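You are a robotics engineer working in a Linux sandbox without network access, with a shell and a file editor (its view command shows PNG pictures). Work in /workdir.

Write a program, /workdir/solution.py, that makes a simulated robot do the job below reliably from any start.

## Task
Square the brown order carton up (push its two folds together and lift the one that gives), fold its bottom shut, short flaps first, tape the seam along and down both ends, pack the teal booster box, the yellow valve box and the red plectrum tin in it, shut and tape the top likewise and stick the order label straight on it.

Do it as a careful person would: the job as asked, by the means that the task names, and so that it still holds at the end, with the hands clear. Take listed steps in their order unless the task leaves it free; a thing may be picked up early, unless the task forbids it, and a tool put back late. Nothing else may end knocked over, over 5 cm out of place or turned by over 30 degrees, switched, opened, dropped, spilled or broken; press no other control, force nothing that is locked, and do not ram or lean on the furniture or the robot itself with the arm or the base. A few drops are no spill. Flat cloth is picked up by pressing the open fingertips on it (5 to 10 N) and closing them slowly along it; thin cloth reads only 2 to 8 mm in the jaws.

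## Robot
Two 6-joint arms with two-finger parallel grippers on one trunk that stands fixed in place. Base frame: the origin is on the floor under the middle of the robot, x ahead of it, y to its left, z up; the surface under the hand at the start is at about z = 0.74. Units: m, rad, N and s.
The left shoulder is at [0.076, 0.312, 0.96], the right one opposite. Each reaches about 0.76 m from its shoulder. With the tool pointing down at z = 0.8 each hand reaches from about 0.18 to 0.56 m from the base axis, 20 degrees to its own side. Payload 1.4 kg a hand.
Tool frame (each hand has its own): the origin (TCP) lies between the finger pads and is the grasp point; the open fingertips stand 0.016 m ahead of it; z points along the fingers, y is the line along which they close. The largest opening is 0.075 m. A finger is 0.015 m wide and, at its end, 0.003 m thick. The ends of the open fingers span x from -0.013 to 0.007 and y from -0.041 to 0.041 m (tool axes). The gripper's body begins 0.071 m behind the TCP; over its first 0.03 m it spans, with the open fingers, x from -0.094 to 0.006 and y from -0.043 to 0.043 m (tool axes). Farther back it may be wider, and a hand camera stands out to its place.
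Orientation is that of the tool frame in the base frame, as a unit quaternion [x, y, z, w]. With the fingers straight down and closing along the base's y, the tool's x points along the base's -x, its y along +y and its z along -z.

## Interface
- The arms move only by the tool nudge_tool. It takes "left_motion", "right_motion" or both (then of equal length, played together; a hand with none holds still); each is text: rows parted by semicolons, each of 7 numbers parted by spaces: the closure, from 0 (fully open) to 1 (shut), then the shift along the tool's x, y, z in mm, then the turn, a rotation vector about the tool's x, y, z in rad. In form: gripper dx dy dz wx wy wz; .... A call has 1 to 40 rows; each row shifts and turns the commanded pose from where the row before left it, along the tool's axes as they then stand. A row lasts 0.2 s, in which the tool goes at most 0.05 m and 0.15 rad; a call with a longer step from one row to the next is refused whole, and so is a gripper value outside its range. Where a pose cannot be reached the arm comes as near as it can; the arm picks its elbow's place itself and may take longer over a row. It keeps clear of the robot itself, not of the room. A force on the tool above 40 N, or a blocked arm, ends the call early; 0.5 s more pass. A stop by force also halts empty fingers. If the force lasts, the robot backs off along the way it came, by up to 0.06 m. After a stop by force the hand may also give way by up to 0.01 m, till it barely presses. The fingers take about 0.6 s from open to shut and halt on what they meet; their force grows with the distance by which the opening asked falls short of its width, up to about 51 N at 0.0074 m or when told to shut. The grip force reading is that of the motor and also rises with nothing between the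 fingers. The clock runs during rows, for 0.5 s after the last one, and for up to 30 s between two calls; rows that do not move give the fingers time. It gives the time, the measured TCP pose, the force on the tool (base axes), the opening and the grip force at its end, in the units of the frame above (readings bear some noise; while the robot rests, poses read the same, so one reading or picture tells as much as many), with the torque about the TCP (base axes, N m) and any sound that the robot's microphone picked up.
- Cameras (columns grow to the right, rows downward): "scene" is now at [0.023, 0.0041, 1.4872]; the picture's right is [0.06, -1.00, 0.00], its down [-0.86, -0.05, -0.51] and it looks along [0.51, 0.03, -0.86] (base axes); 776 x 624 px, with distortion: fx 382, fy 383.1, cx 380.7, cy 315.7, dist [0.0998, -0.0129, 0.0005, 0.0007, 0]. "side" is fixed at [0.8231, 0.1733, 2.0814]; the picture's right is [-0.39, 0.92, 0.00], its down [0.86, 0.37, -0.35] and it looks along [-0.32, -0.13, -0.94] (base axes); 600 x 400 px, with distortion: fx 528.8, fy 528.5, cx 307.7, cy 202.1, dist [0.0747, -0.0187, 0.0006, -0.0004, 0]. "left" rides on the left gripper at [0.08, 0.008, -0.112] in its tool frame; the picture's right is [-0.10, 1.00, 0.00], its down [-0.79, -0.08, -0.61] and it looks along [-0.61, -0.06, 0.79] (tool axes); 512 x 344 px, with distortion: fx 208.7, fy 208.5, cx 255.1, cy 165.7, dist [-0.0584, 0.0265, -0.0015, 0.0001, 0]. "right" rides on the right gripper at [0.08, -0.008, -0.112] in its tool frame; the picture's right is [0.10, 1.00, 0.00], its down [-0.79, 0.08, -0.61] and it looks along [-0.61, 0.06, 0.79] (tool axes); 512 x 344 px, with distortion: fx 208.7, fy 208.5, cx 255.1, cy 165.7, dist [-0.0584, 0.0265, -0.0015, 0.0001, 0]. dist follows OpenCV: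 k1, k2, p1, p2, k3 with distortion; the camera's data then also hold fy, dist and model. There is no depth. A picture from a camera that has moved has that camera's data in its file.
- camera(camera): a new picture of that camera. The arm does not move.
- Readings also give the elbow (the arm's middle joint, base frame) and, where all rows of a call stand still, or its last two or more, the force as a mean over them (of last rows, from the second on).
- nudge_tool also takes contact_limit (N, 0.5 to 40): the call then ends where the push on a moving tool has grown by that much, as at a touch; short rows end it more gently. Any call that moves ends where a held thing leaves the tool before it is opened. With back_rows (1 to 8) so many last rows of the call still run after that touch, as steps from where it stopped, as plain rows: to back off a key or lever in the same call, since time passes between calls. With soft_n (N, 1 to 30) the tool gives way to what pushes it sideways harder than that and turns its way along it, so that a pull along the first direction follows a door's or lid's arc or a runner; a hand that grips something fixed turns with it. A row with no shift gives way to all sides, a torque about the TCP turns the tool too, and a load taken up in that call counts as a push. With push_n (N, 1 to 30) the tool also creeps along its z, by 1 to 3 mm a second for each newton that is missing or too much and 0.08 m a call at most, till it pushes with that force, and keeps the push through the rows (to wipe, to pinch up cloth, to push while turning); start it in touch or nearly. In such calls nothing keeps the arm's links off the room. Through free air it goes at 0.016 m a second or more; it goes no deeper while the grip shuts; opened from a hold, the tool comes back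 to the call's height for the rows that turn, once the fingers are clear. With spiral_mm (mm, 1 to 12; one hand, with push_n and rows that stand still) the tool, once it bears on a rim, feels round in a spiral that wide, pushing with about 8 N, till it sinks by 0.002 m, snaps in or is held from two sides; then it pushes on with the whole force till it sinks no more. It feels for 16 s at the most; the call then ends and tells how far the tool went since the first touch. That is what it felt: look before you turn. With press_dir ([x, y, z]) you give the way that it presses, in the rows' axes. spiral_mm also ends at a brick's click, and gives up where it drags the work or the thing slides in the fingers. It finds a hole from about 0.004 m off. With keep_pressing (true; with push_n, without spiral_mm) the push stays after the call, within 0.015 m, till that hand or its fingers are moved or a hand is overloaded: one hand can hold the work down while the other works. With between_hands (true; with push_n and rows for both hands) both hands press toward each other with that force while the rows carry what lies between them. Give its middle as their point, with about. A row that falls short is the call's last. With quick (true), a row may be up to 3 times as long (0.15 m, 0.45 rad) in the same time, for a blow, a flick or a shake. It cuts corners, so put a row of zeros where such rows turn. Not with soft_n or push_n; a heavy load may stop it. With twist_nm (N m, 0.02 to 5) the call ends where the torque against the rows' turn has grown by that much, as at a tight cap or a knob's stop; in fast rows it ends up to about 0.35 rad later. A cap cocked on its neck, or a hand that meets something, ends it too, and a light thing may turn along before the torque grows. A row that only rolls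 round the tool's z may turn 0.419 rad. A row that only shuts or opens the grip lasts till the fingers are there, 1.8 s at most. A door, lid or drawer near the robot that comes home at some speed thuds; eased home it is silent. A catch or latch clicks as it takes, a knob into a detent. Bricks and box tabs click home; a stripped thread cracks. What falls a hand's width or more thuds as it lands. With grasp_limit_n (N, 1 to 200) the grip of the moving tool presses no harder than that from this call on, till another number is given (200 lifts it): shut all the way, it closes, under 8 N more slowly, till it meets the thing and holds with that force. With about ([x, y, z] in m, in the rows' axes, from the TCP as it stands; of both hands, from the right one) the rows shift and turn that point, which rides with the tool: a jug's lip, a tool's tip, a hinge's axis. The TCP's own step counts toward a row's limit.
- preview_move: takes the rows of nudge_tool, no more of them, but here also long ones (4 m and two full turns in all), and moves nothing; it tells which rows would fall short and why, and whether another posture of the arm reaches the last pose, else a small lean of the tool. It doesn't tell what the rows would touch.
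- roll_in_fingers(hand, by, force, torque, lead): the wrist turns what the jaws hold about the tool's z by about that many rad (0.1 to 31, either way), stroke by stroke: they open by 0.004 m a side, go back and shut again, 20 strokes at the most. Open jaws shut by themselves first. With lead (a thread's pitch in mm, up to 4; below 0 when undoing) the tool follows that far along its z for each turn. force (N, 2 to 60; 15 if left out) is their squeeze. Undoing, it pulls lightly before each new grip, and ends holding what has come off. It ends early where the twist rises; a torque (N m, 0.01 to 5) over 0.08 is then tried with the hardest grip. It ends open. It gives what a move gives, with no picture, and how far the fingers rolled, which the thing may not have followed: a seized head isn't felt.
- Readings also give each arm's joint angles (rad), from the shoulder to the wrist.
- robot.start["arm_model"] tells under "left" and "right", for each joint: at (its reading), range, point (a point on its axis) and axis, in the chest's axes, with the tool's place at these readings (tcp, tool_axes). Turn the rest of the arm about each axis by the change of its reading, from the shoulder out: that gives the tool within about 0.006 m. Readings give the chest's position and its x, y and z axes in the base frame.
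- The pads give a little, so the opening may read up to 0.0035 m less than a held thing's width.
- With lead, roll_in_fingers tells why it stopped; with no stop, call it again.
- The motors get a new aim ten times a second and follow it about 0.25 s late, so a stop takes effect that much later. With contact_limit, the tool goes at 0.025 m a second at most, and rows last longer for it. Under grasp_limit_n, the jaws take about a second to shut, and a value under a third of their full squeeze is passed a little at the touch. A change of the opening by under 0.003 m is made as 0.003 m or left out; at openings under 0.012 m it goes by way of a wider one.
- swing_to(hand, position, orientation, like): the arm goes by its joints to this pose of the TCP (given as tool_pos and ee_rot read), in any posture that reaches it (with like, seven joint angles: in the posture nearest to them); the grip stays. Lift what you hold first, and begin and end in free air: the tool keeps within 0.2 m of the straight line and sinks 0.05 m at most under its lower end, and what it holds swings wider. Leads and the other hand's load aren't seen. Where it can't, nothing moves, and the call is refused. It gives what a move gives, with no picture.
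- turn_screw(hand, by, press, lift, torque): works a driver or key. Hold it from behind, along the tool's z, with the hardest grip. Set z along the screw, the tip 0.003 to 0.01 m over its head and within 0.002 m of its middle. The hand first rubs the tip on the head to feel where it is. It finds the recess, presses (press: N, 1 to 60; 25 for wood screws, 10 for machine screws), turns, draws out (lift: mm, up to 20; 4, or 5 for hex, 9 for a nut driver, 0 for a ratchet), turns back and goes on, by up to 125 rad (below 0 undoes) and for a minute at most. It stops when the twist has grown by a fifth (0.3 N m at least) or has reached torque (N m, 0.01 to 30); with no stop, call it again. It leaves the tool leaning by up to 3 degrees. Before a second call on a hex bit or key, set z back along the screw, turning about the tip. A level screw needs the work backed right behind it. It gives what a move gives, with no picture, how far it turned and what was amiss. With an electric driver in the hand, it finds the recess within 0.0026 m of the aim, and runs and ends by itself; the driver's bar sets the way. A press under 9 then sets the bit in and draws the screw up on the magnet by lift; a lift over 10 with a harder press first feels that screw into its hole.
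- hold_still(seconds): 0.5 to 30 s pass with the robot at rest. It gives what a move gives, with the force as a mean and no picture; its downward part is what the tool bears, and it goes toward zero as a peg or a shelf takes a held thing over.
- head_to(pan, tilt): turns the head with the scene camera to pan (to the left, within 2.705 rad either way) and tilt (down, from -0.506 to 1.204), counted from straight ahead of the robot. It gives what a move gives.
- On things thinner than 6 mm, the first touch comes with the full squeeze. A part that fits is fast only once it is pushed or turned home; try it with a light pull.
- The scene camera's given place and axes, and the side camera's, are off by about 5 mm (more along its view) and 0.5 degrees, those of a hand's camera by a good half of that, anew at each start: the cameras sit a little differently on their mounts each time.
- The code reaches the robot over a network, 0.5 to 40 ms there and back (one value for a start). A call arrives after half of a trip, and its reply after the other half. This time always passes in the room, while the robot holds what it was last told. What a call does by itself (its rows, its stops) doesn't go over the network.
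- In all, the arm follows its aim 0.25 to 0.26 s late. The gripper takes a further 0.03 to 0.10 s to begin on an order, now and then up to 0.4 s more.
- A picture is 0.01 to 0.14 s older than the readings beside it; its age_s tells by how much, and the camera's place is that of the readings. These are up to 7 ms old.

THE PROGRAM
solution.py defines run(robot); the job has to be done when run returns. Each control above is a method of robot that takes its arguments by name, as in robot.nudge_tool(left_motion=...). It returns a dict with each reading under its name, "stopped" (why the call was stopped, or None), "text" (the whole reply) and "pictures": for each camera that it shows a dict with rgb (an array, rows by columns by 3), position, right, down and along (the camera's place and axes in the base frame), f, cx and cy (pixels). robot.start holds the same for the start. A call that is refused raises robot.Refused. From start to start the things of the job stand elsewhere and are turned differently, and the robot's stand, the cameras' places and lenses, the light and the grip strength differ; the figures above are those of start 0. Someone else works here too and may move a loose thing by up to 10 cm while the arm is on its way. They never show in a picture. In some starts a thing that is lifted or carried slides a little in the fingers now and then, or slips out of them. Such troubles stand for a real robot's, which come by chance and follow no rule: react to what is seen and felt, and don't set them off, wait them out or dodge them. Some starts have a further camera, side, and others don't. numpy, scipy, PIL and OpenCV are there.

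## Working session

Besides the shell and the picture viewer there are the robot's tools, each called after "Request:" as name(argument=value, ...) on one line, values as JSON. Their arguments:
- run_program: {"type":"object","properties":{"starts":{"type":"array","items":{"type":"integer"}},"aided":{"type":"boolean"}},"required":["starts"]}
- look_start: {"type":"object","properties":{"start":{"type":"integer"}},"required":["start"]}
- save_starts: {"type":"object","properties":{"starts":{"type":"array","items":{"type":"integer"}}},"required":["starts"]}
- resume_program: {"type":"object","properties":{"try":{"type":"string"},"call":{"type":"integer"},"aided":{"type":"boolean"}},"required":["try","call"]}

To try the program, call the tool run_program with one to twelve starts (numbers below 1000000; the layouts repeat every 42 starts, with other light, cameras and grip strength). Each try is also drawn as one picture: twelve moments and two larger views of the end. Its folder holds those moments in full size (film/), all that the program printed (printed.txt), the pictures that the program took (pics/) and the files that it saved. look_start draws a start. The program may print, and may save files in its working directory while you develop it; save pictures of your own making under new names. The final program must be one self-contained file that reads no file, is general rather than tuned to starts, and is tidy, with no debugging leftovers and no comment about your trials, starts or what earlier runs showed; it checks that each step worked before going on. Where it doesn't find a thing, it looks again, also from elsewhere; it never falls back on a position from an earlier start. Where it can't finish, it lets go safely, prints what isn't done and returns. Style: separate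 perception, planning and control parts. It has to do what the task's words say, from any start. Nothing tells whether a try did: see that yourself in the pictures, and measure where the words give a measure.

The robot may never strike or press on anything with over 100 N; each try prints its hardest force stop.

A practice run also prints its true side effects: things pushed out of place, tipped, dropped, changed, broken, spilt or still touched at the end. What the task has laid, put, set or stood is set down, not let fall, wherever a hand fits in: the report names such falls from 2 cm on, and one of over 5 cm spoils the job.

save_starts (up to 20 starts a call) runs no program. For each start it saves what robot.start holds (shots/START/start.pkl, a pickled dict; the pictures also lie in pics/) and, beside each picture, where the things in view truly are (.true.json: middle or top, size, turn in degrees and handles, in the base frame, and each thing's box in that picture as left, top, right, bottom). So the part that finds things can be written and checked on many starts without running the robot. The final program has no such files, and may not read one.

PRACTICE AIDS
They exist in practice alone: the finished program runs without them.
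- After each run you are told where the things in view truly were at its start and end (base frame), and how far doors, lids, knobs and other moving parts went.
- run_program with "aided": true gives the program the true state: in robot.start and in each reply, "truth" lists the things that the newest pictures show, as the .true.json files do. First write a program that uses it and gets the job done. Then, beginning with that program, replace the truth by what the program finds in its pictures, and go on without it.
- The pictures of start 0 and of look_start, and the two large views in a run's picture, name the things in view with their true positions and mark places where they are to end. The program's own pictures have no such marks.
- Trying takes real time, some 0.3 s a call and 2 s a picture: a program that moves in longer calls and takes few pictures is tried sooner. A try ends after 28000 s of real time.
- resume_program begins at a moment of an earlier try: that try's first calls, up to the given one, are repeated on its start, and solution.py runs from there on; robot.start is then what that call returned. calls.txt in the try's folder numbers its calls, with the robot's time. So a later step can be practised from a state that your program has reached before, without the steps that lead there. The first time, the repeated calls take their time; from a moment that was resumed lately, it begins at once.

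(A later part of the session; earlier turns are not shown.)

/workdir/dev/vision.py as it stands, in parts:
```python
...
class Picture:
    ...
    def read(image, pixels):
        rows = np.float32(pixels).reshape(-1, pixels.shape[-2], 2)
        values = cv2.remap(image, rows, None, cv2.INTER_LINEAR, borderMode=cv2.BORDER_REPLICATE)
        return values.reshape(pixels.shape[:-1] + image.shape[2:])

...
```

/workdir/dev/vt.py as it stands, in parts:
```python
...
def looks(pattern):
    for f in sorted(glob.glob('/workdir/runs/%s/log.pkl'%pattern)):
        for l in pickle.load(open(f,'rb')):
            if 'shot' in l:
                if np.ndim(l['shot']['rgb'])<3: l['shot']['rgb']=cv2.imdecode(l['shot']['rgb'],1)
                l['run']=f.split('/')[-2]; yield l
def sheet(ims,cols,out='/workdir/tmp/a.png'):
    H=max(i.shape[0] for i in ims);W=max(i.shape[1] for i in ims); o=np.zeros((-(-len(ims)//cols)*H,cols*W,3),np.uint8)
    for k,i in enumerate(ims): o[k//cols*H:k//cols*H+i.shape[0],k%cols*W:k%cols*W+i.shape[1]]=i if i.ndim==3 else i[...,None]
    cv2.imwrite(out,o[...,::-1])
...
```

```bash
cd /workdir; sed -n 1,290p dev/steps.py
```

```text
# ======================================================================================
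# Control
# ======================================================================================
class Job:
    """Each step looks, plans, acts and checks its result. One that fails its check is begun anew."""
    TRIES = 3

    def __init__(self, robot):
        self.arms = Arms(robot)
        self.eyes = Eyes(robot, self.arms)
        self.room = self.spot = self.crosswise = self.parking = None
        self.carton = self.flaps = self.gun = self.gun_home = self.gun_grip = None
        self.level, self.openings_tried, self.lifted = BOTTOM_UP, 0, set()

    def steps(self):
        def shutting(end):
            return [('folding the short flaps of the ' + end, self.fold_short_flaps),
                    ('folding the long flaps of the ' + end, self.fold_long_flaps), ('taping the ' + end, self.tape)]

        return [('finding the things', self.survey), ('squaring the carton up', self.square_up),
                ('standing the carton on end', self.stand_up), *shutting('bottom'), ('turning the carton over', self.turn_over),
                *[('packing the ' + name, functools.partial(self.pack, name)) for name in Packing.PLACES], *shutting('top'),
                ('putting the tape gun back', self.put_gun_back), ('sticking the label on', self.stick_label)]

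    def attempt(self, step):
        for tries_left in reversed(range(self.TRIES)):
            try:
                return step()
            except Failed as trouble:
                say('RETRY', self.arms.state['t'], trouble)
                self.let_go()
                if not tries_left:
                    raise

    def let_go(self):
        """Lifts both hands clear from wherever they are, and lays the gun down if it is still held."""
        arms = self.arms
        arms.relax()
        if self.gun_grip is not None and arms.width('right') < 0.012:
            self.gun_grip, arms.load['right'] = None, NO_LOAD
        free = HANDS if self.gun_grip is None else ('left',)
        with contextlib.suppress(Failed):
            arms.opening.update({h: min(JAWS, arms.width(h) + 0.015) for h in free})
            arms.move(rest=3, **{h: arms.pose(h) for h in HANDS})
        for hand in HANDS:
            with contextlib.suppress(Failed):
                T, point = arms.pose(hand), NAIL if hand in free else at(inv(self.gun_grip), ROLLER)
                above = shifted(T, max(0.0, CLEAR - at(T, point)[2]) * Z)
                arms.move(step=0.02, **{hand: pose(above[:3, 3], eased(hand, above[:3, 3], T[:3, :3], ZERO))})
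        with contextlib.suppress(Failed):
            self.withdraw(*free)
            if self.gun_grip is not None:
                self.park_gun()

    def withdraw(self, *hands):
        self.arms.relax()
        self.arms.swing(**{h: resting(h) for h in hands or HANDS})
        for hand in hands or HANDS:
            if not near(self.arms.pose(hand), resting(hand), 0.012, 4):
                say('lost aim', hand, apart(self.arms.pose(hand), resting(hand)))
                self.arms.find_aim(hand)

    def approach_carton(self, **goals):
        check(self.arms.swing(**goals), 'the hands cannot get to the carton')
        check(not self.eyes.carton_has_moved(), 'the carton was moved')

    def look_at_carton(self, expected=None):
        self.carton, self.flaps = self.eyes.carton(self.level, yaw_of(self.carton if expected is None else expected))

    def survey(self):
        self.withdraw()
        self.eyes.calibrate()
        self.gun_home = self.gun = self.eyes.gun()
        self.room = self.eyes.room().plus(at(self.eyes.label(), FEEDER_OUTLINE))
        self.carton, _ = self.eyes.tube()
        self.spot = plan_work_spot(self.crowded_room())
        self.crosswise = plan_crosswise(self.crowded_room(), self.spot)
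        self.parking = plan_parking(self.room, self.gun_home, self.spot)
        say('spot', self.spot[:2, 3], yaw_of(self.spot), 'crosswise', self.crosswise[:2, 3], yaw_of(self.crosswise))

    def crowded_room(self):
        return self.room.plus(at(self.gun, GUN_OUTLINE))

    # ---------------------------------------------------------------- setting the carton up
    def drag(self, target, spots, pull, press):
        arms, drag = self.arms, Drag(self.carton, target, spots)
        arms.opening.update(left=0, right=0)
        self.approach_carton(**drag.goals(0, up=0.07))
        arms.both([drag.goals(0, up=0.012)], step=0.02)
        arms.both([drag.goals(0, press=2), drag.goals(0, press)], step=0.008)
        arms.both([drag.goals(done, press, pull) for done in np.linspace(0, 1, 7)], step=0.01, rest=1)
        arms.both([drag.goals(1, press=3), drag.goals(1, up=0.01), drag.goals(1, up=0.07)], step=0.02)
        self.withdraw()

    def straighten_blank(self):
        for _ in range(3):
            target = plan_blank_spot(self.crowded_room(), self.carton)
            if near(self.carton, target, 0.008, 3):
                return
            self.drag(target, {'left': np.array([-0.05, 0, 0.0105]), 'right': np.array([0.19, 0, 0.0135])}, 1.8, 5)
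            self.carton, _ = self.eyes.tube()

    def push_folds(self, plan, stages, rise):
        """Tells how far apart the two hands end."""
        for angle, force in stages:
            self.arms.opening['right'] = plan.opening(angle)
            self.arms.both([plan.push(angle, force, rise)], step=0.008, rest=1)
            peek(angle)
        return np.linalg.norm(self.arms.tip('right', plan.pad(angle)) - self.arms.tip('left', plan.STOP))

    def meet_right_fold(self, plan):
        """Feels the table, and brings the fingertip to the fold at the height of its crease. Tells how much too high it is read."""
        arms = self.arms
        arms.move(left=plan.stop(press=1, back=0.014), right=plan.beside(2, 0.02, -0.008, press=2.5), step=0.008, rest=1)
        rise = aim = arms.miss('right', plan.pad(0))[2] + plan.higher
        arms.move(left=plan.stop(3, 4), right=plan.beside(2, 0.02, aim), step=0.008)
        for _ in range(5):
            arms.move(right=[plan.beside(2, 0.016, aim), plan.beside(2, 0, aim)], step=0.004, rest=1)
            too_high = arms.miss('right', plan.pad(0))[2] + aim - rise
            say('too high', too_high)
            if abs(too_high) < 0.0013:
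                break
            aim -= 0.8 * too_high
        return rise

    def raise_tube(self, plan, angle):
        """Pushes the folds together and lifts the right one."""
        arms = self.arms
        arms.opening.update(left=0, right=plan.opening(angle))
        self.approach_carton(left=plan.stop(back=0.014, up=0.09), right=plan.beside(angle, 0.02, 0.09))
        arms.move(left=plan.stop(back=0.014, up=0.015), right=plan.beside(angle, 0.02, 0.012), step=0.02)
        if angle > plan.FLAT:
            arms.move(left=[plan.stop(press=1, back=0.014), plan.stop(3, 4)], right=plan.beside(angle, 0.02, -0.004), step=0.008)
            self.push_folds(plan, [(angle, 3)] + [stage for stage in plan.give + plan.RAISE if stage[0] > angle], -0.004)
            return
        rise = self.meet_right_fold(plan)
        span = self.push_folds(plan, plan.START, rise)
        shrunk = span - self.push_folds(plan, plan.give, rise) if span > 0.33 else 0.0
        say('rise', rise, 'span', span, 'shrunk', shrunk)
        if shrunk < 0.005:
            self.push_folds(plan, plan.START[::-1], rise)
            arms.move(left=[plan.stop(2, 2), plan.stop(back=0.012, up=0.004)],
                      right=[plan.beside(2, 0.004, rise), plan.beside(2, 0.018, rise)], step=0.01)
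            raise Failed('the flat carton does not open')
        self.push_folds(plan, plan.RAISE, rise)

    def square_up(self):
        arms, way = self.arms, Squaring.WAYS[self.openings_tried % len(Squaring.WAYS)]
        self.carton, angle = self.eyes.tube()
        if angle <= Squaring.FLAT:
            self.straighten_blank()
        self.openings_tried += 1
        plan = Squaring(self.carton, way)
        self.raise_tube(plan, min(angle, 75))
        arms.move(left=plan.stop(3, 4), right=plan.straddle(90, press=2), step=0.008)
        peek('straddle')
        shift = plan_shift(self.crowded_room(), self.carton, self.spot)
        if shift:
            say('shift', shift)
            arms.move(left=plan.stop(2, up=0.015), step=0.01)
            plan = Squaring(self.carton @ pose(shift * X), way)
            arms.move(left=plan.stop(4, up=0.015), right=plan.straddle(90), step=0.01)
        arms.move(right=plan.straddle(95, press=6), step=0.01)
        arms.move(left=[plan.stop(back=0.02, up=0.025), plan.stop(back=0.14, up=0.2)])
        arms.move(right=[plan.straddle(angle, press=5) for angle in (110, 125, 135)], step=0.01)
        peek('over')
        arms.wait(9)
        arms.move(right=[plan.straddle(angle, torque=0.1).shifted(0.012 * Z) for angle in (125, 110, 95)], step=0.01)
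        arms.shift(right=0.05 * (Z + plan.along), step=0.02)
        self.withdraw()
        self.carton, angle = self.eyes.tube()
        check(angle > 78, 'the carton did not stay square')

    def stand_up(self):
        arms = self.arms
        if self.eyes.carton_stands():
            return self.look_at_carton(self.crosswise)
        self.carton, _ = self.eyes.tube()
        tube, end = self.carton, shifted(self.crosswise, 0.01 * X)
        before = shifted(standing_up(tube, end, 0, 0), -0.012 * Z)
        arms.opening['right'] = JAWS
        self.approach_carton(right=shifted(before, 0.06 * Z - 0.07 * tube[:3, 1]))
        arms.move(right=[shifted(before, -0.06 * tube[:3, 1]), before], step=0.015)
        arms.opening['right'] = 0
        arms.move(right=standing_up(tube, end, 0, 0), step=0.004, rest=2)
        say('width', arms.width('right'))
        check(arms.width('right') > PINCHED, 'the hand missed the flap')
        arms.move(right=[standing_up(tube, end, done, 0.015) for done in np.linspace(0.1, 1, 10)], step=0.025, spin=0.1)
        arms.move(right=standing_up(tube, end, 1, -0.004), step=0.008)
        arms.jaws(right=0.04)
        arms.shift(right=0.055 * Z, step=0.015)
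        self.withdraw('right')
        self.look_at_carton(self.crosswise)

    def turn_carton(self, target, *within):
        """By the flap, with the left hand. What a small move is seen to miss is allowed for in the next."""
        arms, lift, aim = self.arms, 0.003 * Z * (self.level == BOTTOM_UP), target
        self.look_at_carton()
        for _ in range(3):
            if near(self.carton, target, *within):
                return
            small = near(self.carton, target, 0.04, 15)
            way = [flap_pinch(blend(self.carton, aim, done), self.level) for done in np.linspace(0, 1, 8)]
            arms.opening['left'] = 0.05
            self.approach_carton(left=shifted(way[0], 0.08 * Z))
            arms.move(left=way[0], step=0.015)
            arms.jaws(left=0, rest=2)
            check(arms.width('left') > PINCHED, 'the hand missed the flap')
            arms.move(left=[shifted(T, lift) for T in way], step=0.02, spin=0.08)
            arms.strive(left=way[-1], rounds=2)
            peek('turned')
            arms.relax()
            arms.jaws(left=0.05)
            arms.shift(left=0.08 * Z)
            self.withdraw('left')
            self.look_at_carton(target)
            if small and near(self.carton, target, 0.04, 15):
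                aim = target @ inv(self.carton) @ aim
        check(near(self.carton, target, 0.04, 12), 'the carton could not be brought to its place')

    # ---------------------------------------------------------------- shutting an end
    def fold_short_flaps(self):
        arms = self.arms
        self.turn_carton(self.crosswise, 0.03, 8)

        def press(angle, force=0.0, off=0.0):
            return press_short_flaps(self.carton, self.level, angle, force, off)

        arms.opening.update(left=0.04, right=0.04)
        clear = {h: goal.shifted(0.05 * Z) for h, goal in press(0, off=0.04).items()}
        self.approach_carton(**clear)
        arms.both([press(0, off=0.03)])
        arms.both([press(0, 3), press(25, 3)], step=0.008)
        arms.both([press(50, 3), press(75, 3), press(100, 5), press(140, 6)], step=0.01)
        peek('deep')
        arms.wait(8)
        arms.both([press(90, off=0.005), press(70, off=0.05)], step=0.015)
        arms.move(**clear)
        self.withdraw()
        self.look_at_carton()
        check(min(self.flaps['ends'].values()) > 55, 'a short flap did not stay folded')

    def fold_long_flaps(self):
        if self.flaps['flanks']['right'] < 15:
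            self.turn_carton(self.spot, 0.015, 5)
        for hand in ('right', 'left'):
            self.look_at_carton()
            if self.flaps['flanks'][hand] < 40:
                self.fold_long_flap(hand)
                self.look_at_carton()
                check(self.flaps['flanks'][hand] > 40, 'a long flap did not stay folded')

    def feel_walls(self, plan):
        """The fingertips are not quite where they are read: clasping the carton tells by how much."""
        self.arms.both([plan.walls(off=0.02)], step=0.02)
        self.arms.both([plan.walls(4, off=-0.006)], step=0.008, rest=2)
        for hand in HANDS:
            plan.play[hand] += self.arms.miss(hand) @ plan.inward[hand] + 0.006
        say('play', *plan.play.values())

    def fold_long_flap(self, hand):
        arms, plan = self.arms, LongFlap(self.carton, self.level, hand, self.flaps['flanks'][other_hand(hand)])
        arms.opening.update(plan.openings)
        self.approach_carton(**plan.clear())
        self.feel_walls(plan)
        arms.both([plan.walls(off=0.014), plan.goals(0, off=0.014), plan.goals(0, 1)], step=0.012)
        shift = 0.0
        for angle, force in plan.PUSHES:
            arms.both([plan.goals(angle, force, shift=shift)], step=0.008, rest=1)
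            shift = arms.miss(plan.other) @ plan.inward[hand]
            fpeek(angle, plan)
            if np.linalg.norm(arms.miss(hand)) > 0.025:
                arms.both([plan.goals(0, off=0.02), plan.clear()], step=0.015)
                raise Failed('a long flap is stuck')
        arms.wait(9)
        arms.both([plan.goals(65, off=0.005, shift=shift), plan.goals(35, off=0.03)], step=0.015)
        arms.move(**plan.clear())
        self.withdraw()

    # ---------------------------------------------------------------- the tape gun
    def take_gun(self, grip):
        arms = self.arms
        self.gun = self.eyes.gun()
        arms.opening['right'] = 0.06
        arms.swing(right=shifted(self.gun @ grip, 0.09 * Z))
        seen = self.eyes.gun_at_hand(self.gun)
        arms.move(right=[shifted(seen @ grip, 0.04 * Z), seen @ grip], step=0.02, rest=1)
        arms.jaws(right=0, rest=2)
```

```bash
cd /workdir; sed -n 291,530p dev/steps.py; cat dev/mk3.py; cat tmp/cal10.py
```

```text
        say('width', arms.width('right'))
        check(0.018 < arms.width('right') < 0.028, 'the hand missed the tape gun')
        self.gun_grip, arms.load['right'] = grip, (GUN_WEIGHT, at(inv(grip), GUN_BALANCE))

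    def lay_gun(self, target):
        arms, tool = self.arms, target @ self.gun_grip
        arms.move(right=shifted(tool, 0.025 * Z), step=0.02, spin=0.08)
        arms.move(right=tool, step=0.008)
        self.gun, self.gun_grip, arms.load['right'] = target, None, NO_LOAD
        arms.move(right=tool, rest=1)
        arms.jaws(right=0.06)
        arms.shift(right=0.1 * Z)
        self.withdraw('right')
        self.gun = self.eyes.gun()

    def move_gun(self, target):
        self.take_gun(CARRY)
        self.arms.move(right=shifted(self.arms.goal['right'].T, 0.025 * Z), step=0.015)
        self.lay_gun(target)

    def park_gun(self):
        self.arms.swing(right=shifted(self.parking @ self.gun_grip, self.level * Z), step=0.025)
        self.lay_gun(self.parking)

    def put_gun_back(self):
        self.move_gun(self.gun_home)
        check(near(self.gun, self.gun_home, 0.03, 15), 'the tape gun is not back in its place')

    def roll(self, lane, *stages):
        """Moves the roller on, steers it back towards the seam, and tells its s and z."""
        self.arms.move(right=[lane.gun(*stage) for stage in stages], step=0.008, spin=0.05, rest=1)
        s, z, aside = lane.roller(self.arms.pose('right'))
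        lane.drift = np.clip(lane.drift + 0.5 * aside, -0.015, 0.015)
        gpeek('%.3f %.3f' % stages[-1][:2], lane)
        check(abs(s - stages[-1][0]) < 0.04, 'the tape gun is stuck')
        return s, z

    def tape_far_end(self, lane):
        """Up the wall and over the rim. The roller must not leave the card for long, so it feels its way over."""
        self.roll(lane, (-lane.WALL - 0.025, 0.0, 3), (-lane.WALL - 0.025, -lane.tail, 3))
        s, _ = self.roll(lane, (-lane.WALL, -lane.tail, 2, 2), (-lane.WALL, -lane.tail, 2, 6))
        lane.ahead = s + lane.WALL - 6 * lane.FLEX
        say('ahead', lane.ahead)
        self.roll(lane, (-lane.WALL, 0.02 - lane.tail, 2, 6, 1))
        self.arms.sounds.clear()
        self.roll(lane, (-lane.WALL, -0.014, 2, 5, 1))
        for z in np.arange(-0.004, 0.035, 0.004):
            s, height = self.roll(lane, (-lane.WALL + np.clip(0.6 * z, 0, 0.01), z, 2, 1.6))
            if s > -END + 0.007:
                break
        self.roll(lane, (s + 0.002, height, 3, 0.4, -3), (s + 0.012, lane.TOP, 4, 0, -5))
        self.roll(lane, (-0.035, lane.TOP, 8, 0, -6))

    def sight_gun(self, lane, finder, *hints):
        """The gun is not quite where it is read, and that changes as it leans."""
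        tool = self.arms.pose('right')
        lane.grip, lane.ahead = inv(finder(tool @ inv(lane.grip), *hints)) @ tool, 0.0

    def tape_near_end(self, lane):
        """Over the rim, leaning so that the blade stays clear, and down the wall."""
        self.roll(lane, (0.005, lane.TOP, 24, 0, -6))
        self.roll(lane, (0.035, lane.TOP, 38, 0, -6))
        self.roll(lane, (0.06, lane.TOP, 48, 0, -6))
        with contextlib.suppress(Failed):
            self.sight_gun(lane, self.eyes.rolling_gun, lane.place(0, lane.TOP - 0.002)[2])
        self.roll(lane, (0.075, lane.TOP, 49, 0, -6))
        _, z = self.roll(lane, (0.09, lane.TOP, 49, 0, -5))
        lane.higher += z - lane.TOP + 2 * lane.FLEX
        for ahead in np.arange(0.1, END + 0.04, 0.005):
            s, z = self.roll(lane, (ahead, lane.TOP, 50, 0, -4))
            if z < 0:
                break
        lane.ahead += s - lane.WALL
        self.roll(lane, (lane.WALL, -0.008, 53, -1, -1.5), (lane.WALL, -0.014, 54, -4.5, -1))
        self.roll(lane, (lane.WALL, -0.035, 54, -5.5, -1))
        self.roll(lane, (lane.WALL, -lane.tail - 0.005, 54, -5.5, -1))

    def cut_tape(self, lane):
        """Raising the gun brings its blade against the tape."""
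        self.arms.sounds.clear()
        for lean in (44, 37, 30, 22):
            self.roll(lane, (lane.WALL, -lane.tail - 0.005, lean, -4))
            if 'snap' in self.arms.sounds:
                break
        self.arms.move(right=lane.gun(lane.WALL + 0.025, -lane.tail, 32), step=0.012)

    def tape(self):
        arms = self.arms
        if not near(self.gun, self.parking, 0.04, 10):
            self.move_gun(self.parking)
        self.look_at_carton()
        self.take_gun(TAPING)
        lane = Lane(self.carton, self.level)
        arms.move(right=shifted(arms.goal['right'].T, (self.level + 0.03) * Z), step=0.02)
        arms.opening['left'] = 0.065
        self.approach_carton(left=lane.over_both_flaps(0.08), right=lane.gun(-0.16, 0.03, 20, aside=0.12), step=0.025)
        arms.move(left=[lane.over_both_flaps(0.035, 4), lane.over_both_flaps(0.015, 10), lane.over_both_flaps(0, 16)], step=0.008)
        arms.move(right=lane.gun(-0.15, 0.04, 3), step=0.015, rest=2)
        self.sight_gun(lane, self.eyes.held_gun)
        self.tape_far_end(lane)
        taken = 'rip' in arms.sounds
        arms.move(left=[lane.over_both_flaps(0, 8), lane.over_both_flaps(0.015), lane.over_both_flaps(0.025, aside=-0.03)], step=0.01)
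        arms.opening['left'] = 0
        arms.move(left=[lane.over_both_flaps(0.03, aside=-0.11), lane.beside_the_tape(0.03)])
        arms.move(left=[lane.beside_the_tape(0.005), lane.beside_the_tape(0, 18)], step=0.01)
        self.tape_near_end(lane)
        whole = taken and 'snap' not in arms.sounds
        self.cut_tape(lane)
        arms.move(left=[lane.beside_the_tape(0), lane.beside_the_tape(0.04), lane.beside_the_tape(0.07).shifted(-0.08 * lane.across)], step=0.02)
        self.withdraw('left')
        arms.move(right=[lane.gun(lane.WALL + 0.025, 0.05, 25), lane.gun(-0.03, 0.06, 25, aside=0.13)], step=0.02)
        self.park_gun()
        self.look_at_carton()
        check(whole, 'the tape tore')
        check(self.eyes.seam_is_taped(self.carton, self.level), 'the tape does not cover the seam')

    # ---------------------------------------------------------------- turning over and packing
    def turn_over(self):
        arms = self.arms
        if not self.eyes.carton_is_upright(yaw_of(self.carton)):
            self.look_at_carton()
            plan = Flip(self.carton)
            arms.opening.update(left=0, right=0)
            self.approach_carton(**plan.clear(plan.RISE[0][0]))
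            arms.both([plan.walls(off=0.04)], step=0.02)
            self.feel_walls(plan)
            for s, z in plan.RISE:
                arms.both([plan.clasp(s, z, 4.5)], step=0.008, rest=1)
                peek('rise')
            arms.wait(1.5)
            for s, z in plan.SINK:
                arms.both([plan.clasp(s, z, 4.5)], step=0.008, rest=1)
                peek('sink')
            arms.both([plan.clasp(*plan.SINK[-1], off=0.03)], step=0.012)
            arms.both([plan.clear(plan.SINK[-1][0])])
            self.withdraw()
            check(self.eyes.carton_is_upright(yaw_of(self.carton)), 'the carton did not swing round')
        self.level = UPRIGHT
        self.look_at_carton()

    def reach_for(self, name):
        """Brings the left hand over the item and plans its grip by the hand's own camera."""
        arms, item = self.arms, self.eyes.item(name, self.gun)
        plan = Packing(name, item, self.carton)
        arms.opening['left'] = min(JAWS, plan.size[1] + 0.028)
        arms.swing(left=plan.raised(plan.pick[2, 3] + 0.1))
        arms.move(left=shifted(plan.pick, 0.06 * Z), step=0.02, rest=1)
        return Packing(name, self.eyes.item_at_hand(name, item), self.carton, plan.manner)

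    def is_packed(self, name):
        self.arms.swing(left=looking_into(self.carton))
        inside = self.eyes.item_is_inside(name, self.carton)
        ipeek()
        self.withdraw('left')
        return inside

    def pack(self, name):
        arms = self.arms
        self.look_at_carton()
        if name in self.lifted and self.is_packed(name):
            return
        self.turn_carton(plan_packing_spot(self.crowded_room(), self.carton), 0.02, 8)
        plan = self.reach_for(name)
        way = plan.way_in()
        arms.move(left=[shifted(plan.pick, 0.035 * Z), plan.pick], step=0.012, rest=1)
        arms.jaws(left=0, rest=2)
        width = arms.width('left')
        say(name, 'width', width, 'tilt', plan.tilt, plan.manner[1:], arms.miss('left'))
        check(abs(width - plan.size[1:]).min() < 0.007, 'the hand missed the ' + name)
        self.lifted.add(name)
        arms.load['left'] = (1.0, plan.held[:3, 3])
        try:
            arms.move(left=shifted(plan.pick, 0.06 * Z), step=0.015)
            arms.move(left=plan.raised(way[0][2, 3]))
            self.approach_carton(left=way[0])
            arms.move(left=way[1:3], step=0.02)
            arms.move(left=way[3:], step=0.01, rest=1)
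            peek('down')
        except Failed:
            if arms.width('left') > width - 0.01:
                self.take_back(plan, way[0][2, 3])
            raise
        finally:
            arms.load['left'] = NO_LOAD
        arms.jaws(left=width + 0.012, rest=2)
        arms.move(left=way[-2::-1], step=0.02)
        check(self.is_packed(name), 'the %s is not in the carton' % name)

    def take_back(self, plan, height):
        """Sets the held item down where it came from."""
        T = self.arms.pose('left')
        self.arms.move(left=shifted(T, (height - T[2, 3]) * Z), step=0.02)
        self.arms.swing(left=plan.raised(height))
        self.arms.move(left=[shifted(plan.pick, 0.05 * Z), plan.pick], step=0.015)

    # ---------------------------------------------------------------- the label
    def stick_label(self):
        arms, label = self.arms, self.eyes.label()
        self.look_at_carton()
        plan = plan_labelling(self.crowded_room(), label, self.carton)
        say('plan', plan.C[:2, 3], yaw_of(plan.C), plan.roll, plan.swivel, plan.cost())
        for _ in range(2):
            if not near(self.carton, plan.C, 0.012, 4):
                top = UPRIGHT + BOARD / 2
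                self.drag(plan.C, {'left': np.array([-0.07, 0.05, top]), 'right': np.array([0.05, -0.05, top])}, 2.5, 7)
                self.look_at_carton(plan.C)
        plan.C, way = self.carton, plan.way_to_pinch()
        arms.opening.update(left=0, right=0.04)
        arms.swing(right=way[0])
        arms.move(right=way[1], step=0.012, rest=1)
        plan.label = pose(self.eyes.label_at_hand(label)[:3, 3], label[:3, :3])
        arms.strive(right=plan.pinch(), within=0.002, rounds=2)
        arms.jaws(right=0, rest=2)
        peek('pinch')
        say('width', arms.width('right'))
        arms.move(right=[plan.pinch(*stage) for stage in plan.PEEL], step=0.006)
        arms.relax()
        check(self.eyes.label_is_gone(plan.label), 'the hand missed the label')
        arms.swing(right=plan.lay(42, 0.04), step=0.02)
        ipeek('right')
        ipeek('scene')
        arms.move(right=[plan.lay(slope) for slope in (42, 30, 18, 8, 4)], step=0.006, rest=1)
        arms.swing(left=plan.press(0.01, up=0.05))
        arms.move(left=[plan.press(0.01, up=0.01), plan.press(0.01, 6)], step=0.01, rest=1)
        arms.jaws(right=0.012, rest=2)
        arms.move(right=plan.lay(4, 0.012, 0.04), step=0.005)
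        arms.move(right=plan.lay(4, 0.08, 0.06))
        self.withdraw('right')
        arms.move(left=[plan.press(along, 5) for along in (0.05, -0.055)], step=0.012, rest=1)
        arms.move(left=[plan.press(-0.055), plan.press(-0.055, up=0.07)])
        self.withdraw()
        ipeek('scene')
        self.look_at_carton()
        check(abs(yaw_of(self.eyes.label_on(self.carton))) < 10, 'the label is not straight')
"""mk3.py [true] [last=N] [peek=a,b] [from=RUN[_startS]:INDEX] : dev build of solution.py"""
import sys,pickle,glob
o=dict(a.split('=') if '=' in a else (a,1) for a in sys.argv[1:]); extra='RESUME=None\n'
R=[]
for item in o.get('from','').split(',') if 'from' in o else []:
    run,i=item.split(':'); d=glob.glob('/workdir/runs/%s'%run) or glob.glob('/workdir/runs/%s*'%run); assert len(d)==1,d; d=d[0]
    l=[l for l in pickle.load(open(d+'/log.pkl','rb')) if l.get('index')==int(i)][0]
    calls=[c.split() for c in open(d+'/calls.txt') if c[0].isdigit()]
    c=min([c for c in calls if c[3]!='camera'],key=lambda c:abs(float(c[1])-l['t']))
    R.append((l['t'],int(i),l['snap'])); print('resume',d.split('/')[-1],'call',c[0],c[1],l['t'])
extra='RESUME=%r\n'%R
extra+='REPLAN=%s\n'%('replan' in o)
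extra+='PREVIEW=%s\n'%('pv' in o)
extra+='LAST=%s; PEEK=%r\n'%(o.get('last',99),[p for p in o.get('peek','').split(',') if p])
parts=['core','things','vision']+(['eyes_true'] if 'true' in o else ['eyes'])+['plan','moves','steps','hooks']
if 'exp' in o: parts.append(o['exp'])
open('/workdir/solution.py','w').write(''.join(open('/workdir/dev/%s.py'%f).read() for f in parts)+extra)
exec(open('/workdir/dev/vt.py').read())
def tool(s,h): return pose(s[h+'_tool_pos'],Rotation.from_quat(s[h+'_ee_rot']).as_matrix())
G=collections.defaultdict(list)
for l in looks('081*'):
    if l['what']=='cal': T=tool(l['state'],l['cam']); G[l['run'],l['cam']].append((Picture(l['shot'],cover=hand_cover(T,.075)),T)); G[l['run']]=lying_tube(2).placed(l['args'][3])
job={h:[] for h in HANDS}
for l in pickle.load(open('/workdir/runs/080_start41/log.pkl','rb')):
    if 'goal' in l:
        for h in HANDS:
            T=l['goal'][h][0]
            if at(T,NAIL)[0]>.3 and at(T,NAIL)[2]<.98: job[h].append(T)
def tips(h,n): M=Misreading(h,n); return np.array([at(M.true(T),NAIL) for T in job[h][::3]])*1000
for k,S in G.items():
    if isinstance(k,str): continue
    h=k[1]; t=time.time(); n,M,sup=find_misreading(h,S[:12],G[k[0]]); ref=tips(h,n); d=np.linalg.norm(ref-tips(h,np.zeros(9)),axis=1)
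    print(k[0][9:],h[0],n[:6].round(1),(n[6:]*1000).round(),(M[:3,3]*1000).round(),'%.2f'%sup,'corr %.1f max %.1f'%(d.mean(),d.max()),'%.1fs'%(time.time()-t),end=' | ')
    for sub in (S[:12:2],S[1:12:2]):
        n2,M2,s2=find_misreading(h,sub,G[k[0]]); print('%.1f %.2f'%(np.linalg.norm(tips(h,n2)-ref,axis=1).mean(),s2),end=', ')
    print()
```

```bash
cd /workdir; cat dev/vt.py; cat tmp/body.py | head -40; cat tmp/map3.py | head -50; cat dev/x5.py; ls runs | tail -18
```

```text
import sys,json,glob,pickle,time
exec(''.join(open('/workdir/dev/'+f+'.py').read() for f in ('core','things','vision')))
np.set_printoptions(precision=3,suppress=True,linewidth=200)
def alltruth(s):
    T={}
    for f in glob.glob('/workdir/shots/%d/pics/*.true.json'%s): T.update({t['name'].replace('brown order carton','C'):t for t in list(json.load(open(f)).values())[-1]})
    return T
def shot(s,cam='scene'): return pickle.load(open('/workdir/shots/%d/start.pkl'%s,'rb'))['pictures'][cam]
def looks(pattern):
    for f in sorted(glob.glob('/workdir/runs/%s/log.pkl'%pattern)):
        for l in pickle.load(open(f,'rb')):
            if 'shot' in l:
                if np.ndim(l['shot']['rgb'])<3: l['shot']['rgb']=cv2.imdecode(l['shot']['rgb'],1)
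                l['run']=f.split('/')[-2]; yield l
def sheet(ims,cols,out='/workdir/tmp/a.png'):
    H=max(i.shape[0] for i in ims);W=max(i.shape[1] for i in ims); o=np.zeros((-(-len(ims)//cols)*H,cols*W,3),np.uint8)
    for k,i in enumerate(ims): o[k//cols*H:k//cols*H+i.shape[0],k%cols*W:k%cols*W+i.shape[1]]=i if i.ndim==3 else i[...,None]
    cv2.imwrite(out,o[...,::-1])
def draw(P,shapes,box=None,scale=2.0,text='',size=(200,200)):
    px=[P.project(along_lines(s,*P.spots(s))) for s in shapes]
    if box is None:
        c=(px[0].min(0)+px[0].max(0))/2; c=np.clip(c,np.array(size)/2,np.array(P.rgb.shape[1::-1])-np.array(size)/2); box=(int(c[0]-size[0]/2),int(c[1]-size[1]/2),int(c[0]-size[0]/2)+size[0],int(c[1]-size[1]/2)+size[1])
    im=cv2.resize(P.rgb[box[1]:box[3],box[0]:box[2]].astype(np.uint8),None,fx=scale,fy=scale,interpolation=cv2.INTER_CUBIC)
    for p,col in zip(px,((0,255,0),(255,0,255),(0,200,255))):
        for u,v in (p-box[:2]+.5)*scale-.5: cv2.circle(im,(int(round(u)),int(round(v))),1,col,-1) if scale>2.5 else im.__setitem__((slice(max(0,int(round(v))),max(0,int(round(v))+2)),slice(max(0,int(round(u))),max(0,int(round(u))+2))),col)
    cv2.putText(im,text,(4,14),0,.45,(255,255,0),1); return im
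from PIL import Image
def runpic(p):
    f=glob.glob('/workdir/runs/'+p)[0]; d=json.load(open(f.replace('.png','.json'))); d['rgb']=np.array(Image.open(f).convert('RGB')); return d
def toolof(sh,hand):
    C=Picture(sh).camera; s=1 if hand=='left' else -1
    M=pose([.08,.008*s,-.112],np.column_stack([[-.10*s,1,0],[-.79,-.08*s,-.61],[-.61,-.06*s,.79]])); M[:3,:3]=Rotation.from_matrix(M[:3,:3]).as_matrix()
    return C@inv(M)
NOTES=[]
def note(*a): NOTES.append(a)
exec(open('/workdir/dev/core.py').read()+open('/workdir/dev/aid.py').read())
HAND_BALLS=np.array([[-.07,.022,-.085,.026],[-.07,-.022,-.085,.026],[-.02,.022,-.085,.026],[-.02,-.022,-.085,.026],[-.028,0,-.04,.026],[-.008,0,-.005,.012],[-.044,0,-.125,.033],[.08,0,-.112,.02],[.035,0,-.125,.012]])
def balls(h,T):
    q,m=solve(h,T); T,P,Ax=chain(h,q); S,E,F,Wr=P[1:5]; d=unit(F-E); crank=E+turn(Ax[2],-76)@d*.06
    pts=[(S,.05),(S+(E-S)/3,.042),(S+(E-S)*2/3,.042),(E,.05),(crank,.05)]+[(crank+(F-crank)*f,.038) for f in(.25,.5,.75,1)]+[(Wr,.036),(Wr-side(h)*Ax[4]*.05,.038)]
    return np.vstack([[np.append(p,r) for p,r in pts],np.column_stack([at(T,HAND_BALLS[:,:3]),HAND_BALLS[:,3]])]),m
GUN_BALLS=np.array([[x,0,0,.016] for x in(-.05,-.02,.02,.06)]+[[.1295+.026*cos(a),.026+.026*sin(a),0,.031] for a in (0,90,180,270)]+[[.15,-.02,0,.029],[.19,-.02,0,.029]]+[[.2355,-.0335,z,.014] for z in(-.016,.016)])
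def gballs(G): return np.column_stack([at(G,GUN_BALLS[:,:3]),GUN_BALLS[:,3]])
def gap(a,b): return (np.linalg.norm(a[:,None,:3]-b[None,:,:3],axis=2)-a[:,None,3]-b[None,:,3]).min()
def fixed(b):
    post=(np.hypot(b[:,0]+.03,b[:,1])-.02-b[:,3]).min(); b=b[2:]
    plate=(np.hypot(np.maximum(b[:,0]-.165,0),np.maximum(b[:,2]-.86,0))-b[:,3]).min()
    return min(post,plate,(b[:,2]-.74-b[:,3]).min())
exec(open('/workdir/tmp/map2.py').read().split('rows=[]')[0])
HANDLE=np.array([[x,0,0,.018] for x in(-.045,-.02,.01,.06)]+[[.1295+.026*cos(a),.026+.026*sin(a),0,.031] for a in (0,90,180,270)])
class D:  pass
def lead(h,g,load=NO_LOAD):
    q=nearest_posture(h,g.T); w,c=load
    return forward(h,np.clip(q+(jacobian(h,q).T@g.wrench+jacobian(h,q,c)[2]*w)/STIFFNESS,LOW,HIGH))
def margins(level,x,y,yaw):
    l=Lane(flat_pose(x,y,yaw),level); g=l.gun
    R=[g(.06,.012,48,0,-6),g(.11,.012,50,0,-4),g(.126,-.014,54,-4.5,-1),g(.126,-.05,54,-5.5,-1),g(.151,-.05,32)]
    a=balls('left',l.beside_the_tape(0,18).T); gap=1;post=1
    for r in R:
        b=balls('right',r.T); G=r.T@inv(TAPING); b=np.vstack([b,np.column_stack([at(G,HANDLE[:,:3]),HANDLE[:,3]])])
        gap=min(gap,(np.linalg.norm(a[:,None,:3]-b[None,:,:3],axis=2)-a[:,None,3]-b[None,:,3]).min())
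        b=balls('right',lead('right',r,(GUN_WEIGHT, at(inv(TAPING),GUN_BALANCE))))
        post=min(post,(np.hypot(b[:,0]+.03,b[:,1])-.03-b[:,3]).min())
    m=min(solve('right',q.T)[1] for q in R+[g(-.15,.04,3),g(-.126,-.05,2,6),g(-.126,.01,2,6)])
    m2=solve('right',g(-.126,.015,2,6).T)[1]
    return gap,post,m,m2
if __name__=='__main__':
  for x in (.38,.395,.41,.43,.45,.47):
    print(x)
    for y in (-.08,-.04,0,.03,.06):
        print('  %5.2f'%y,' | '.join('%3d %3d %3d %3d'%tuple(np.min([margins(lv,x,y,yaw) for lv in(UPRIGHT,BOTTOM_UP)],axis=0)*(1000,1000,100,100)) for yaw in (-42,-38,-34,-30,-26,-22,-18)))
def experiment(job):
    A=job.arms; rng=np.random.default_rng(1); mid=at(job.carton,(.075,0,0))
    for hand in HANDS:
        cand=[]
        for _ in range(60000):
            q=rng.uniform(LOW+.2,HIGH-.2); q[0]=rng.uniform(-.4,1.); q[1]=rng.uniform(-.6,1.1); q[2]=rng.uniform(.7,2.6)
            T=forward(hand,q); p=at(T,NAIL)
            if not(.87<p[2]<1.02 and .3<p[0]<.52 and -.25<p[1]*side(hand)<.12): continue
            c=at(T,(.08,0,-.112)); d=T[:3,:3]@(-.61,0,.79)
            if d[2]>-.55 or c[2]<.93: continue
            hit=c+d*(TABLE-c[2])/d[2]
            if np.linalg.norm(hit-mid)>.13 or at(T,HAND_BALLS[:,:3])[:,2].min()<.875 or at(T,HAND_BALLS[:,:3])[:,0].min()<.22: continue
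            cand.append(q)
        cand=np.array(cand); pick=[0]
        while len(pick)<min(12,len(cand)): pick.append(cdist(cand,cand[pick]).min(1).argmax())
        print(hand,len(cand))
        order=[pick.pop(0)]
        while pick: k=min(pick,key=lambda k:abs(cand[k]-cand[order[-1]]).max()); pick.remove(k); order.append(k)
        for k in order+order[-2:-5:-1]:
            a=nearest_posture(hand,A.goal[hand].T); b=cand[k]
            if min(at(forward(hand,a+(b-a)*f),HAND_BALLS[:,:3])[:,2].min() for f in np.linspace(0,1,10))<.85: job.withdraw(hand)
            A.swing(**{hand:forward(hand,b)}); A.wait(.5)
            WHAT[0]=('cal',(k,A.slack[hand].copy(),A.aim[hand],job.carton)); job.eyes._shot(hand)
        job.withdraw(hand)
078_start21
079_start21
080_start0
080_start1
080_start10
080_start11
080_start17
080_start2
080_start20
080_start3
080_start31
080_start4
080_start41
080_start7
081_start0
081_start31
081_start4
081_start7
```

```bash
cd /workdir; for s in 10 17 20 41; do echo "== $s"; awk '/^7:/,/^10:/' runs/080_start$s/detail.txt | grep -v "^   > carton " | cut -c1-190 | head -42; done
```

```text
== 10
7:packing the teal booster box 722.8 real 1686
  ! reach left -0.156 [0.97  1.067 0.244 1.381 1.849 0.517] t 722.8
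   > carton_has_moved 737.8 False 0.036 19.104 4.959 0.688 7.737 0.813
  ! reach left -0.007 [0.97  0.968 0.493 1.231 1.849 0.517] t 737.8
   turned 744.3 [0.401, -0.137, 0.803] 170.0 94 bb=90 fb=90 lb=93 lw=87 miss [0 1 0] [-2  0  2] F [0 0 0] [0 0 0]
  ! reach left -0.156 [0.96  1.07  0.244 1.44  1.932 0.714] t 745.4
  ! reach left -0.156 [0.918 1.053 0.244 1.436 1.927 0.702] t 746.6
   > item 752.0 [561 136 765] -88 err [-7 -1  0] 0 0.844
   > item_at_hand 762.5 [569 142 761] -88 err [ 1  5 -4] 0 0.676
   teal booster box width 0.0575 tilt 10 (0, -6) [0.004 0.001 0.003]
   down 777.5 [0.4, -0.14, 0.792] 170.0 90 bb=90 fb=90 lb=93 lw=87 rt=6 miss [-11   0  21] [-2 -1  4] F [ 2  1 -7] [ 0  0 -2]
   > item_is_inside 783.3 False 0.074
      teal booster box [-30.  32.  28.] -2 4 [0.744, 0.793]
   RETRY 788.1 the teal booster box is not in the carton
   > item_is_inside 799.7 False 0.082
      teal booster box [-29.  32.  28.] -2 4 [0.744, 0.793]
   > item FAILED the teal booster box is not to be seen []
   RETRY 804.5 the teal booster box is not to be seen
   > item_is_inside 831.9 False 0.043
      teal booster box [-32.  32.  28.] -2 4 [0.744, 0.793]
   > item FAILED the teal booster box is not to be seen []
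   RETRY 836.7 the teal booster box is not to be seen
FAILED 7:packing the teal booster box the teal booster box is not to be seen
== 17
7:packing the teal booster box 555.3 real 1295
   > carton_has_moved 570.3 False 0.02 18.278 1.987 0.474 17.423 0.874
   turned 576.8 [0.352, 0.027, 0.793] 162.0 90 fb=90 lb=93 lw=88 rb=95 miss [ 0 -1 -1] [0 0 4] F [0 0 0] [ 0  0 -1]
   > item 583.1 [245 319 765] -94 err [1 1 0] 0 0.894
   > item_at_hand 596.7 [250 318 769] -97 err [6 0 4] -3 0.879
   teal booster box width 0.0549 tilt 0 (0, 0) [-0.001 -0.002 -0.001]
   > carton_has_moved 608.0 False 0.059 7.473 11.234 0.556 38.481 0.787
   down 613.0 [0.36, 0.031, 0.792] 165.0 90 bb=90 fb=90 lb=93 lw=88 rb=92 miss [ 0 -2  1] [1 0 6] F [ 0  0 -2] [ 0 -1 -3]
   > item_is_inside 618.5 True 0.528
      teal booster box [-20.  41.  27.] 3 3 [0.744, 0.791]
8:packing the yellow valve box 622.2 real 1402
   > item 622.2 [327 313 764] -95 err [0 0 0] -1 0.74
   > item_at_hand 640.4 [333 302 758] -96 err [  6 -11  -6] -2 0.883
  ! 642.1 stopped in row 6 (left hand): the force on the tool passed its limit at 46 N (the readings are from after the stop); the commanded pose is now the measured one
   RETRY 642.1 stopped in row 6 (left hand): the force on the tool passed its limit at 46 N (the readings are from after the stop); the commanded pose is now the measured one
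   > item 654.1 [354 302 764] -95 err [-1  1  0] -2 0.716
   > item_at_hand 672.4 [363 296 761] -96 err [ 8 -5 -3] -3 0.914
  ! 674.0 stopped in row 5 (left hand): the force on the tool passed its limit at 47 N (the readings are from after the stop); the commanded pose is now the measured one
   RETRY 674.0 stopped in row 5 (left hand): the force on the tool passed its limit at 47 N (the readings are from after the stop); the commanded pose is now the measured one
   > item_at_hand 704.5 [364 296 760] -96 err [ 9 -5 -4] -3 0.917
  ! 706.0 stopped in row 4 (left hand): the force on the tool passed its limit at 48 N (the readings are from after the stop); the commanded pose is now the measured one
   RETRY 706.0 stopped in row 4 (left hand): the force on the tool passed its limit at 48 N (the readings are from after the stop); the commanded pose is now the measured one
FAILED 8:packing the yellow valve box stopped in row 4 (left hand): the force on the tool passed its limit at 48 N (the readings are from after the stop); the commanded pose is now the measu
== 20
7:packing the teal booster box 581.4 real 1477
   > item 581.4 [367 310 765] -96 err [2 0 0] 0 0.961
   > item_at_hand 603.5 [370 309 764] -97 err [ 5 -1 -1] -1 0.766
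   teal booster box width 0.0551 tilt 0 (0, 0) [0.001 0.004 0.   ]
   > carton_has_moved 615.0 False 0.054 0.38 9.116 0.503 43.55 0.785
   down 620.2 [0.394, -0.037, 0.792] 154.0 90 bb=91 fb=91 lb=94 lw=90 rb=93 miss [1 1 4] [ 0 -2  5] F [ 0  0 -2] [ 0  0 -2]
   > item_is_inside 625.5 True 0.329
      teal booster box [-12.  48.  33.] 0 1 [0.752, 0.795]
8:packing the yellow valve box 629.4 real 1571
   > item 629.4 [449 303 764] 84 err [1 1 0] 0 0.838
  ! 644.5 stopped in row 3 (left hand): the force on the tool passed its limit at 40 N (the readings are from after the stop); the commanded pose is now the measured one
   RETRY 644.5 stopped in row 3 (left hand): the force on the tool passed its limit at 40 N (the readings are from after the stop); the commanded pose is now the measured one
   > item 652.8 [423 319 764] 83 err [1 1 0] 0 0.905
   > item_at_hand 667.6 [426 325 757] 82 err [ 4  7 -7] -1 0.868
  ! 669.8 stopped in row 7 (left hand): the force on the tool passed its limit at 40 N (the readings are from after the stop); the commanded pose is now the measured one
   RETRY 669.8 stopped in row 7 (left hand): the force on the tool passed its limit at 40 N (the readings are from after the stop); the commanded pose is now the measured one
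   > item_at_hand 691.4 [426 326 756] 82 err [ 4  8 -8] -1 0.897
  ! 693.6 stopped in row 7 (left hand): the force on the tool passed its limit at 40 N (the readings are from after the stop); the commanded pose is now the measured one
   RETRY 693.6 stopped in row 7 (left hand): the force on the tool passed its limit at 40 N (the readings are from after the stop); the commanded pose is now the measured one
FAILED 8:packing the yellow valve box stopped in row 7 (left hand): the force on the tool passed its limit at 40 N (the readings are from after the stop); the commanded pose is now the measu
== 41
7:packing the teal booster box 478.2 real 1145
   > carton_has_moved 493.9 False 0.039 2.275 5.119 0.604 20.772 0.907
   turned 500.1 [0.446, -0.035, 0.792] 162.0 90 fb=90 lb=90 lw=89 rb=90 miss [1 2 3] [-1 -1  4] F [ 0  0 -1] [ 0  0 -1]
   > item 507.4 [472 312 765] -60 err [2 1 0] 0 0.87
   > item_at_hand 519.6 [470 308 763] -61 err [ 0 -3 -2] -1 0.823
   teal booster box width 0.0549 tilt 3 (0, 0) [ 0.002 -0.003  0.002]
   > carton_has_moved 530.2 False 0.041 1.692 5.384 0.463 46.489 0.871
   down 535.3 [0.446, -0.035, 0.792] 162.0 90 bb=90 fb=90 lb=90 lw=89 rb=90 miss [ 5 -4  4] [-1 -2  6] F [ 0  0 -2] [ 0  0 -2]
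   > item_is_inside 540.4 True 0.208
      teal booster box [-13.  34.  28.] 1 0 [0.747, 0.789]
      order label [331. -61.  75.] -87 0 [0.814, 0.816]
8:packing the yellow valve box 544.6 real 1265
   > item 544.6 [544 352 764] -61 err [2 1 0] 0 0.889
   > item_at_hand 559.9 [541 347 758] -63 err [-1 -4 -6] -2 0.992
   yellow valve box width 0.0375 tilt 0 (0, 0) [0.    0.003 0.003]
   down 575.9 [0.445, -0.033, 0.792] 163.0 90 bb=90 fb=90 lb=90 lw=89 rb=90 miss [ 0  0 10] [-1 -2  7] F [ 0  0 -3] [ 1  0 -3]
   > item_is_inside 581.1 False 0.031
      teal booster box [-14.  28.  28.] 1 0 [0.747, 0.789]
      yellow valve box [-42. -48.  27.] 6 0 [0.747, 0.787]
      order label [329. -66.  75.] -87 0 [0.814, 0.816]
   RETRY 585.4 the yellow valve box is not in the carton
   > item_is_inside 596.7 False 0.131
      teal booster box [-11.  33.  28.] 1 0 [0.747, 0.789]
      yellow valve box [-38. -43.  27.] 6 0 [0.747, 0.787]
      order label [333. -61.  75.] -87 0 [0.814, 0.816]
   > item FAILED the yellow valve box is not to be seen []
   RETRY 600.9 the yellow valve box is not to be seen
   > item_is_inside 626.3 False 0.0
      teal booster box [-13.  33.  28.] 1 0 [0.747, 0.789]
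      yellow valve box [-40. -43.  27.] 6 0 [0.747, 0.787]
      order label [331. -61.  75.] -87 0 [0.814, 0.816]
   > item FAILED the yellow valve box is not to be seen []
   RETRY 630.6 the yellow valve box is not to be seen
FAILED 8:packing the yellow valve box the yellow valve box is not to be seen
```

```bash
cd /workdir; cat > tmp/v1.py <<'E'
exec(open('/workdir/dev/vt.py').read())
ims=[]
for s,ts in ((10,(783.3,)),(41,(540.4,581.1)),(17,(618.5,640.4)),(20,(667.6,))):
    for l in looks('080_start%d'%s):
        if l['cam']=='left' and any(abs(l['t']-t)<.3 for t in ts):
            im=l['shot']['rgb'].copy(); cv2.putText(im,'%d %s'%(s,l['what']),(4,14),0,.5,(255,255,0),1); ims.append(im)
sheet(ims,3)
E
python3 tmp/v1.py
```

```text
(no output)
```

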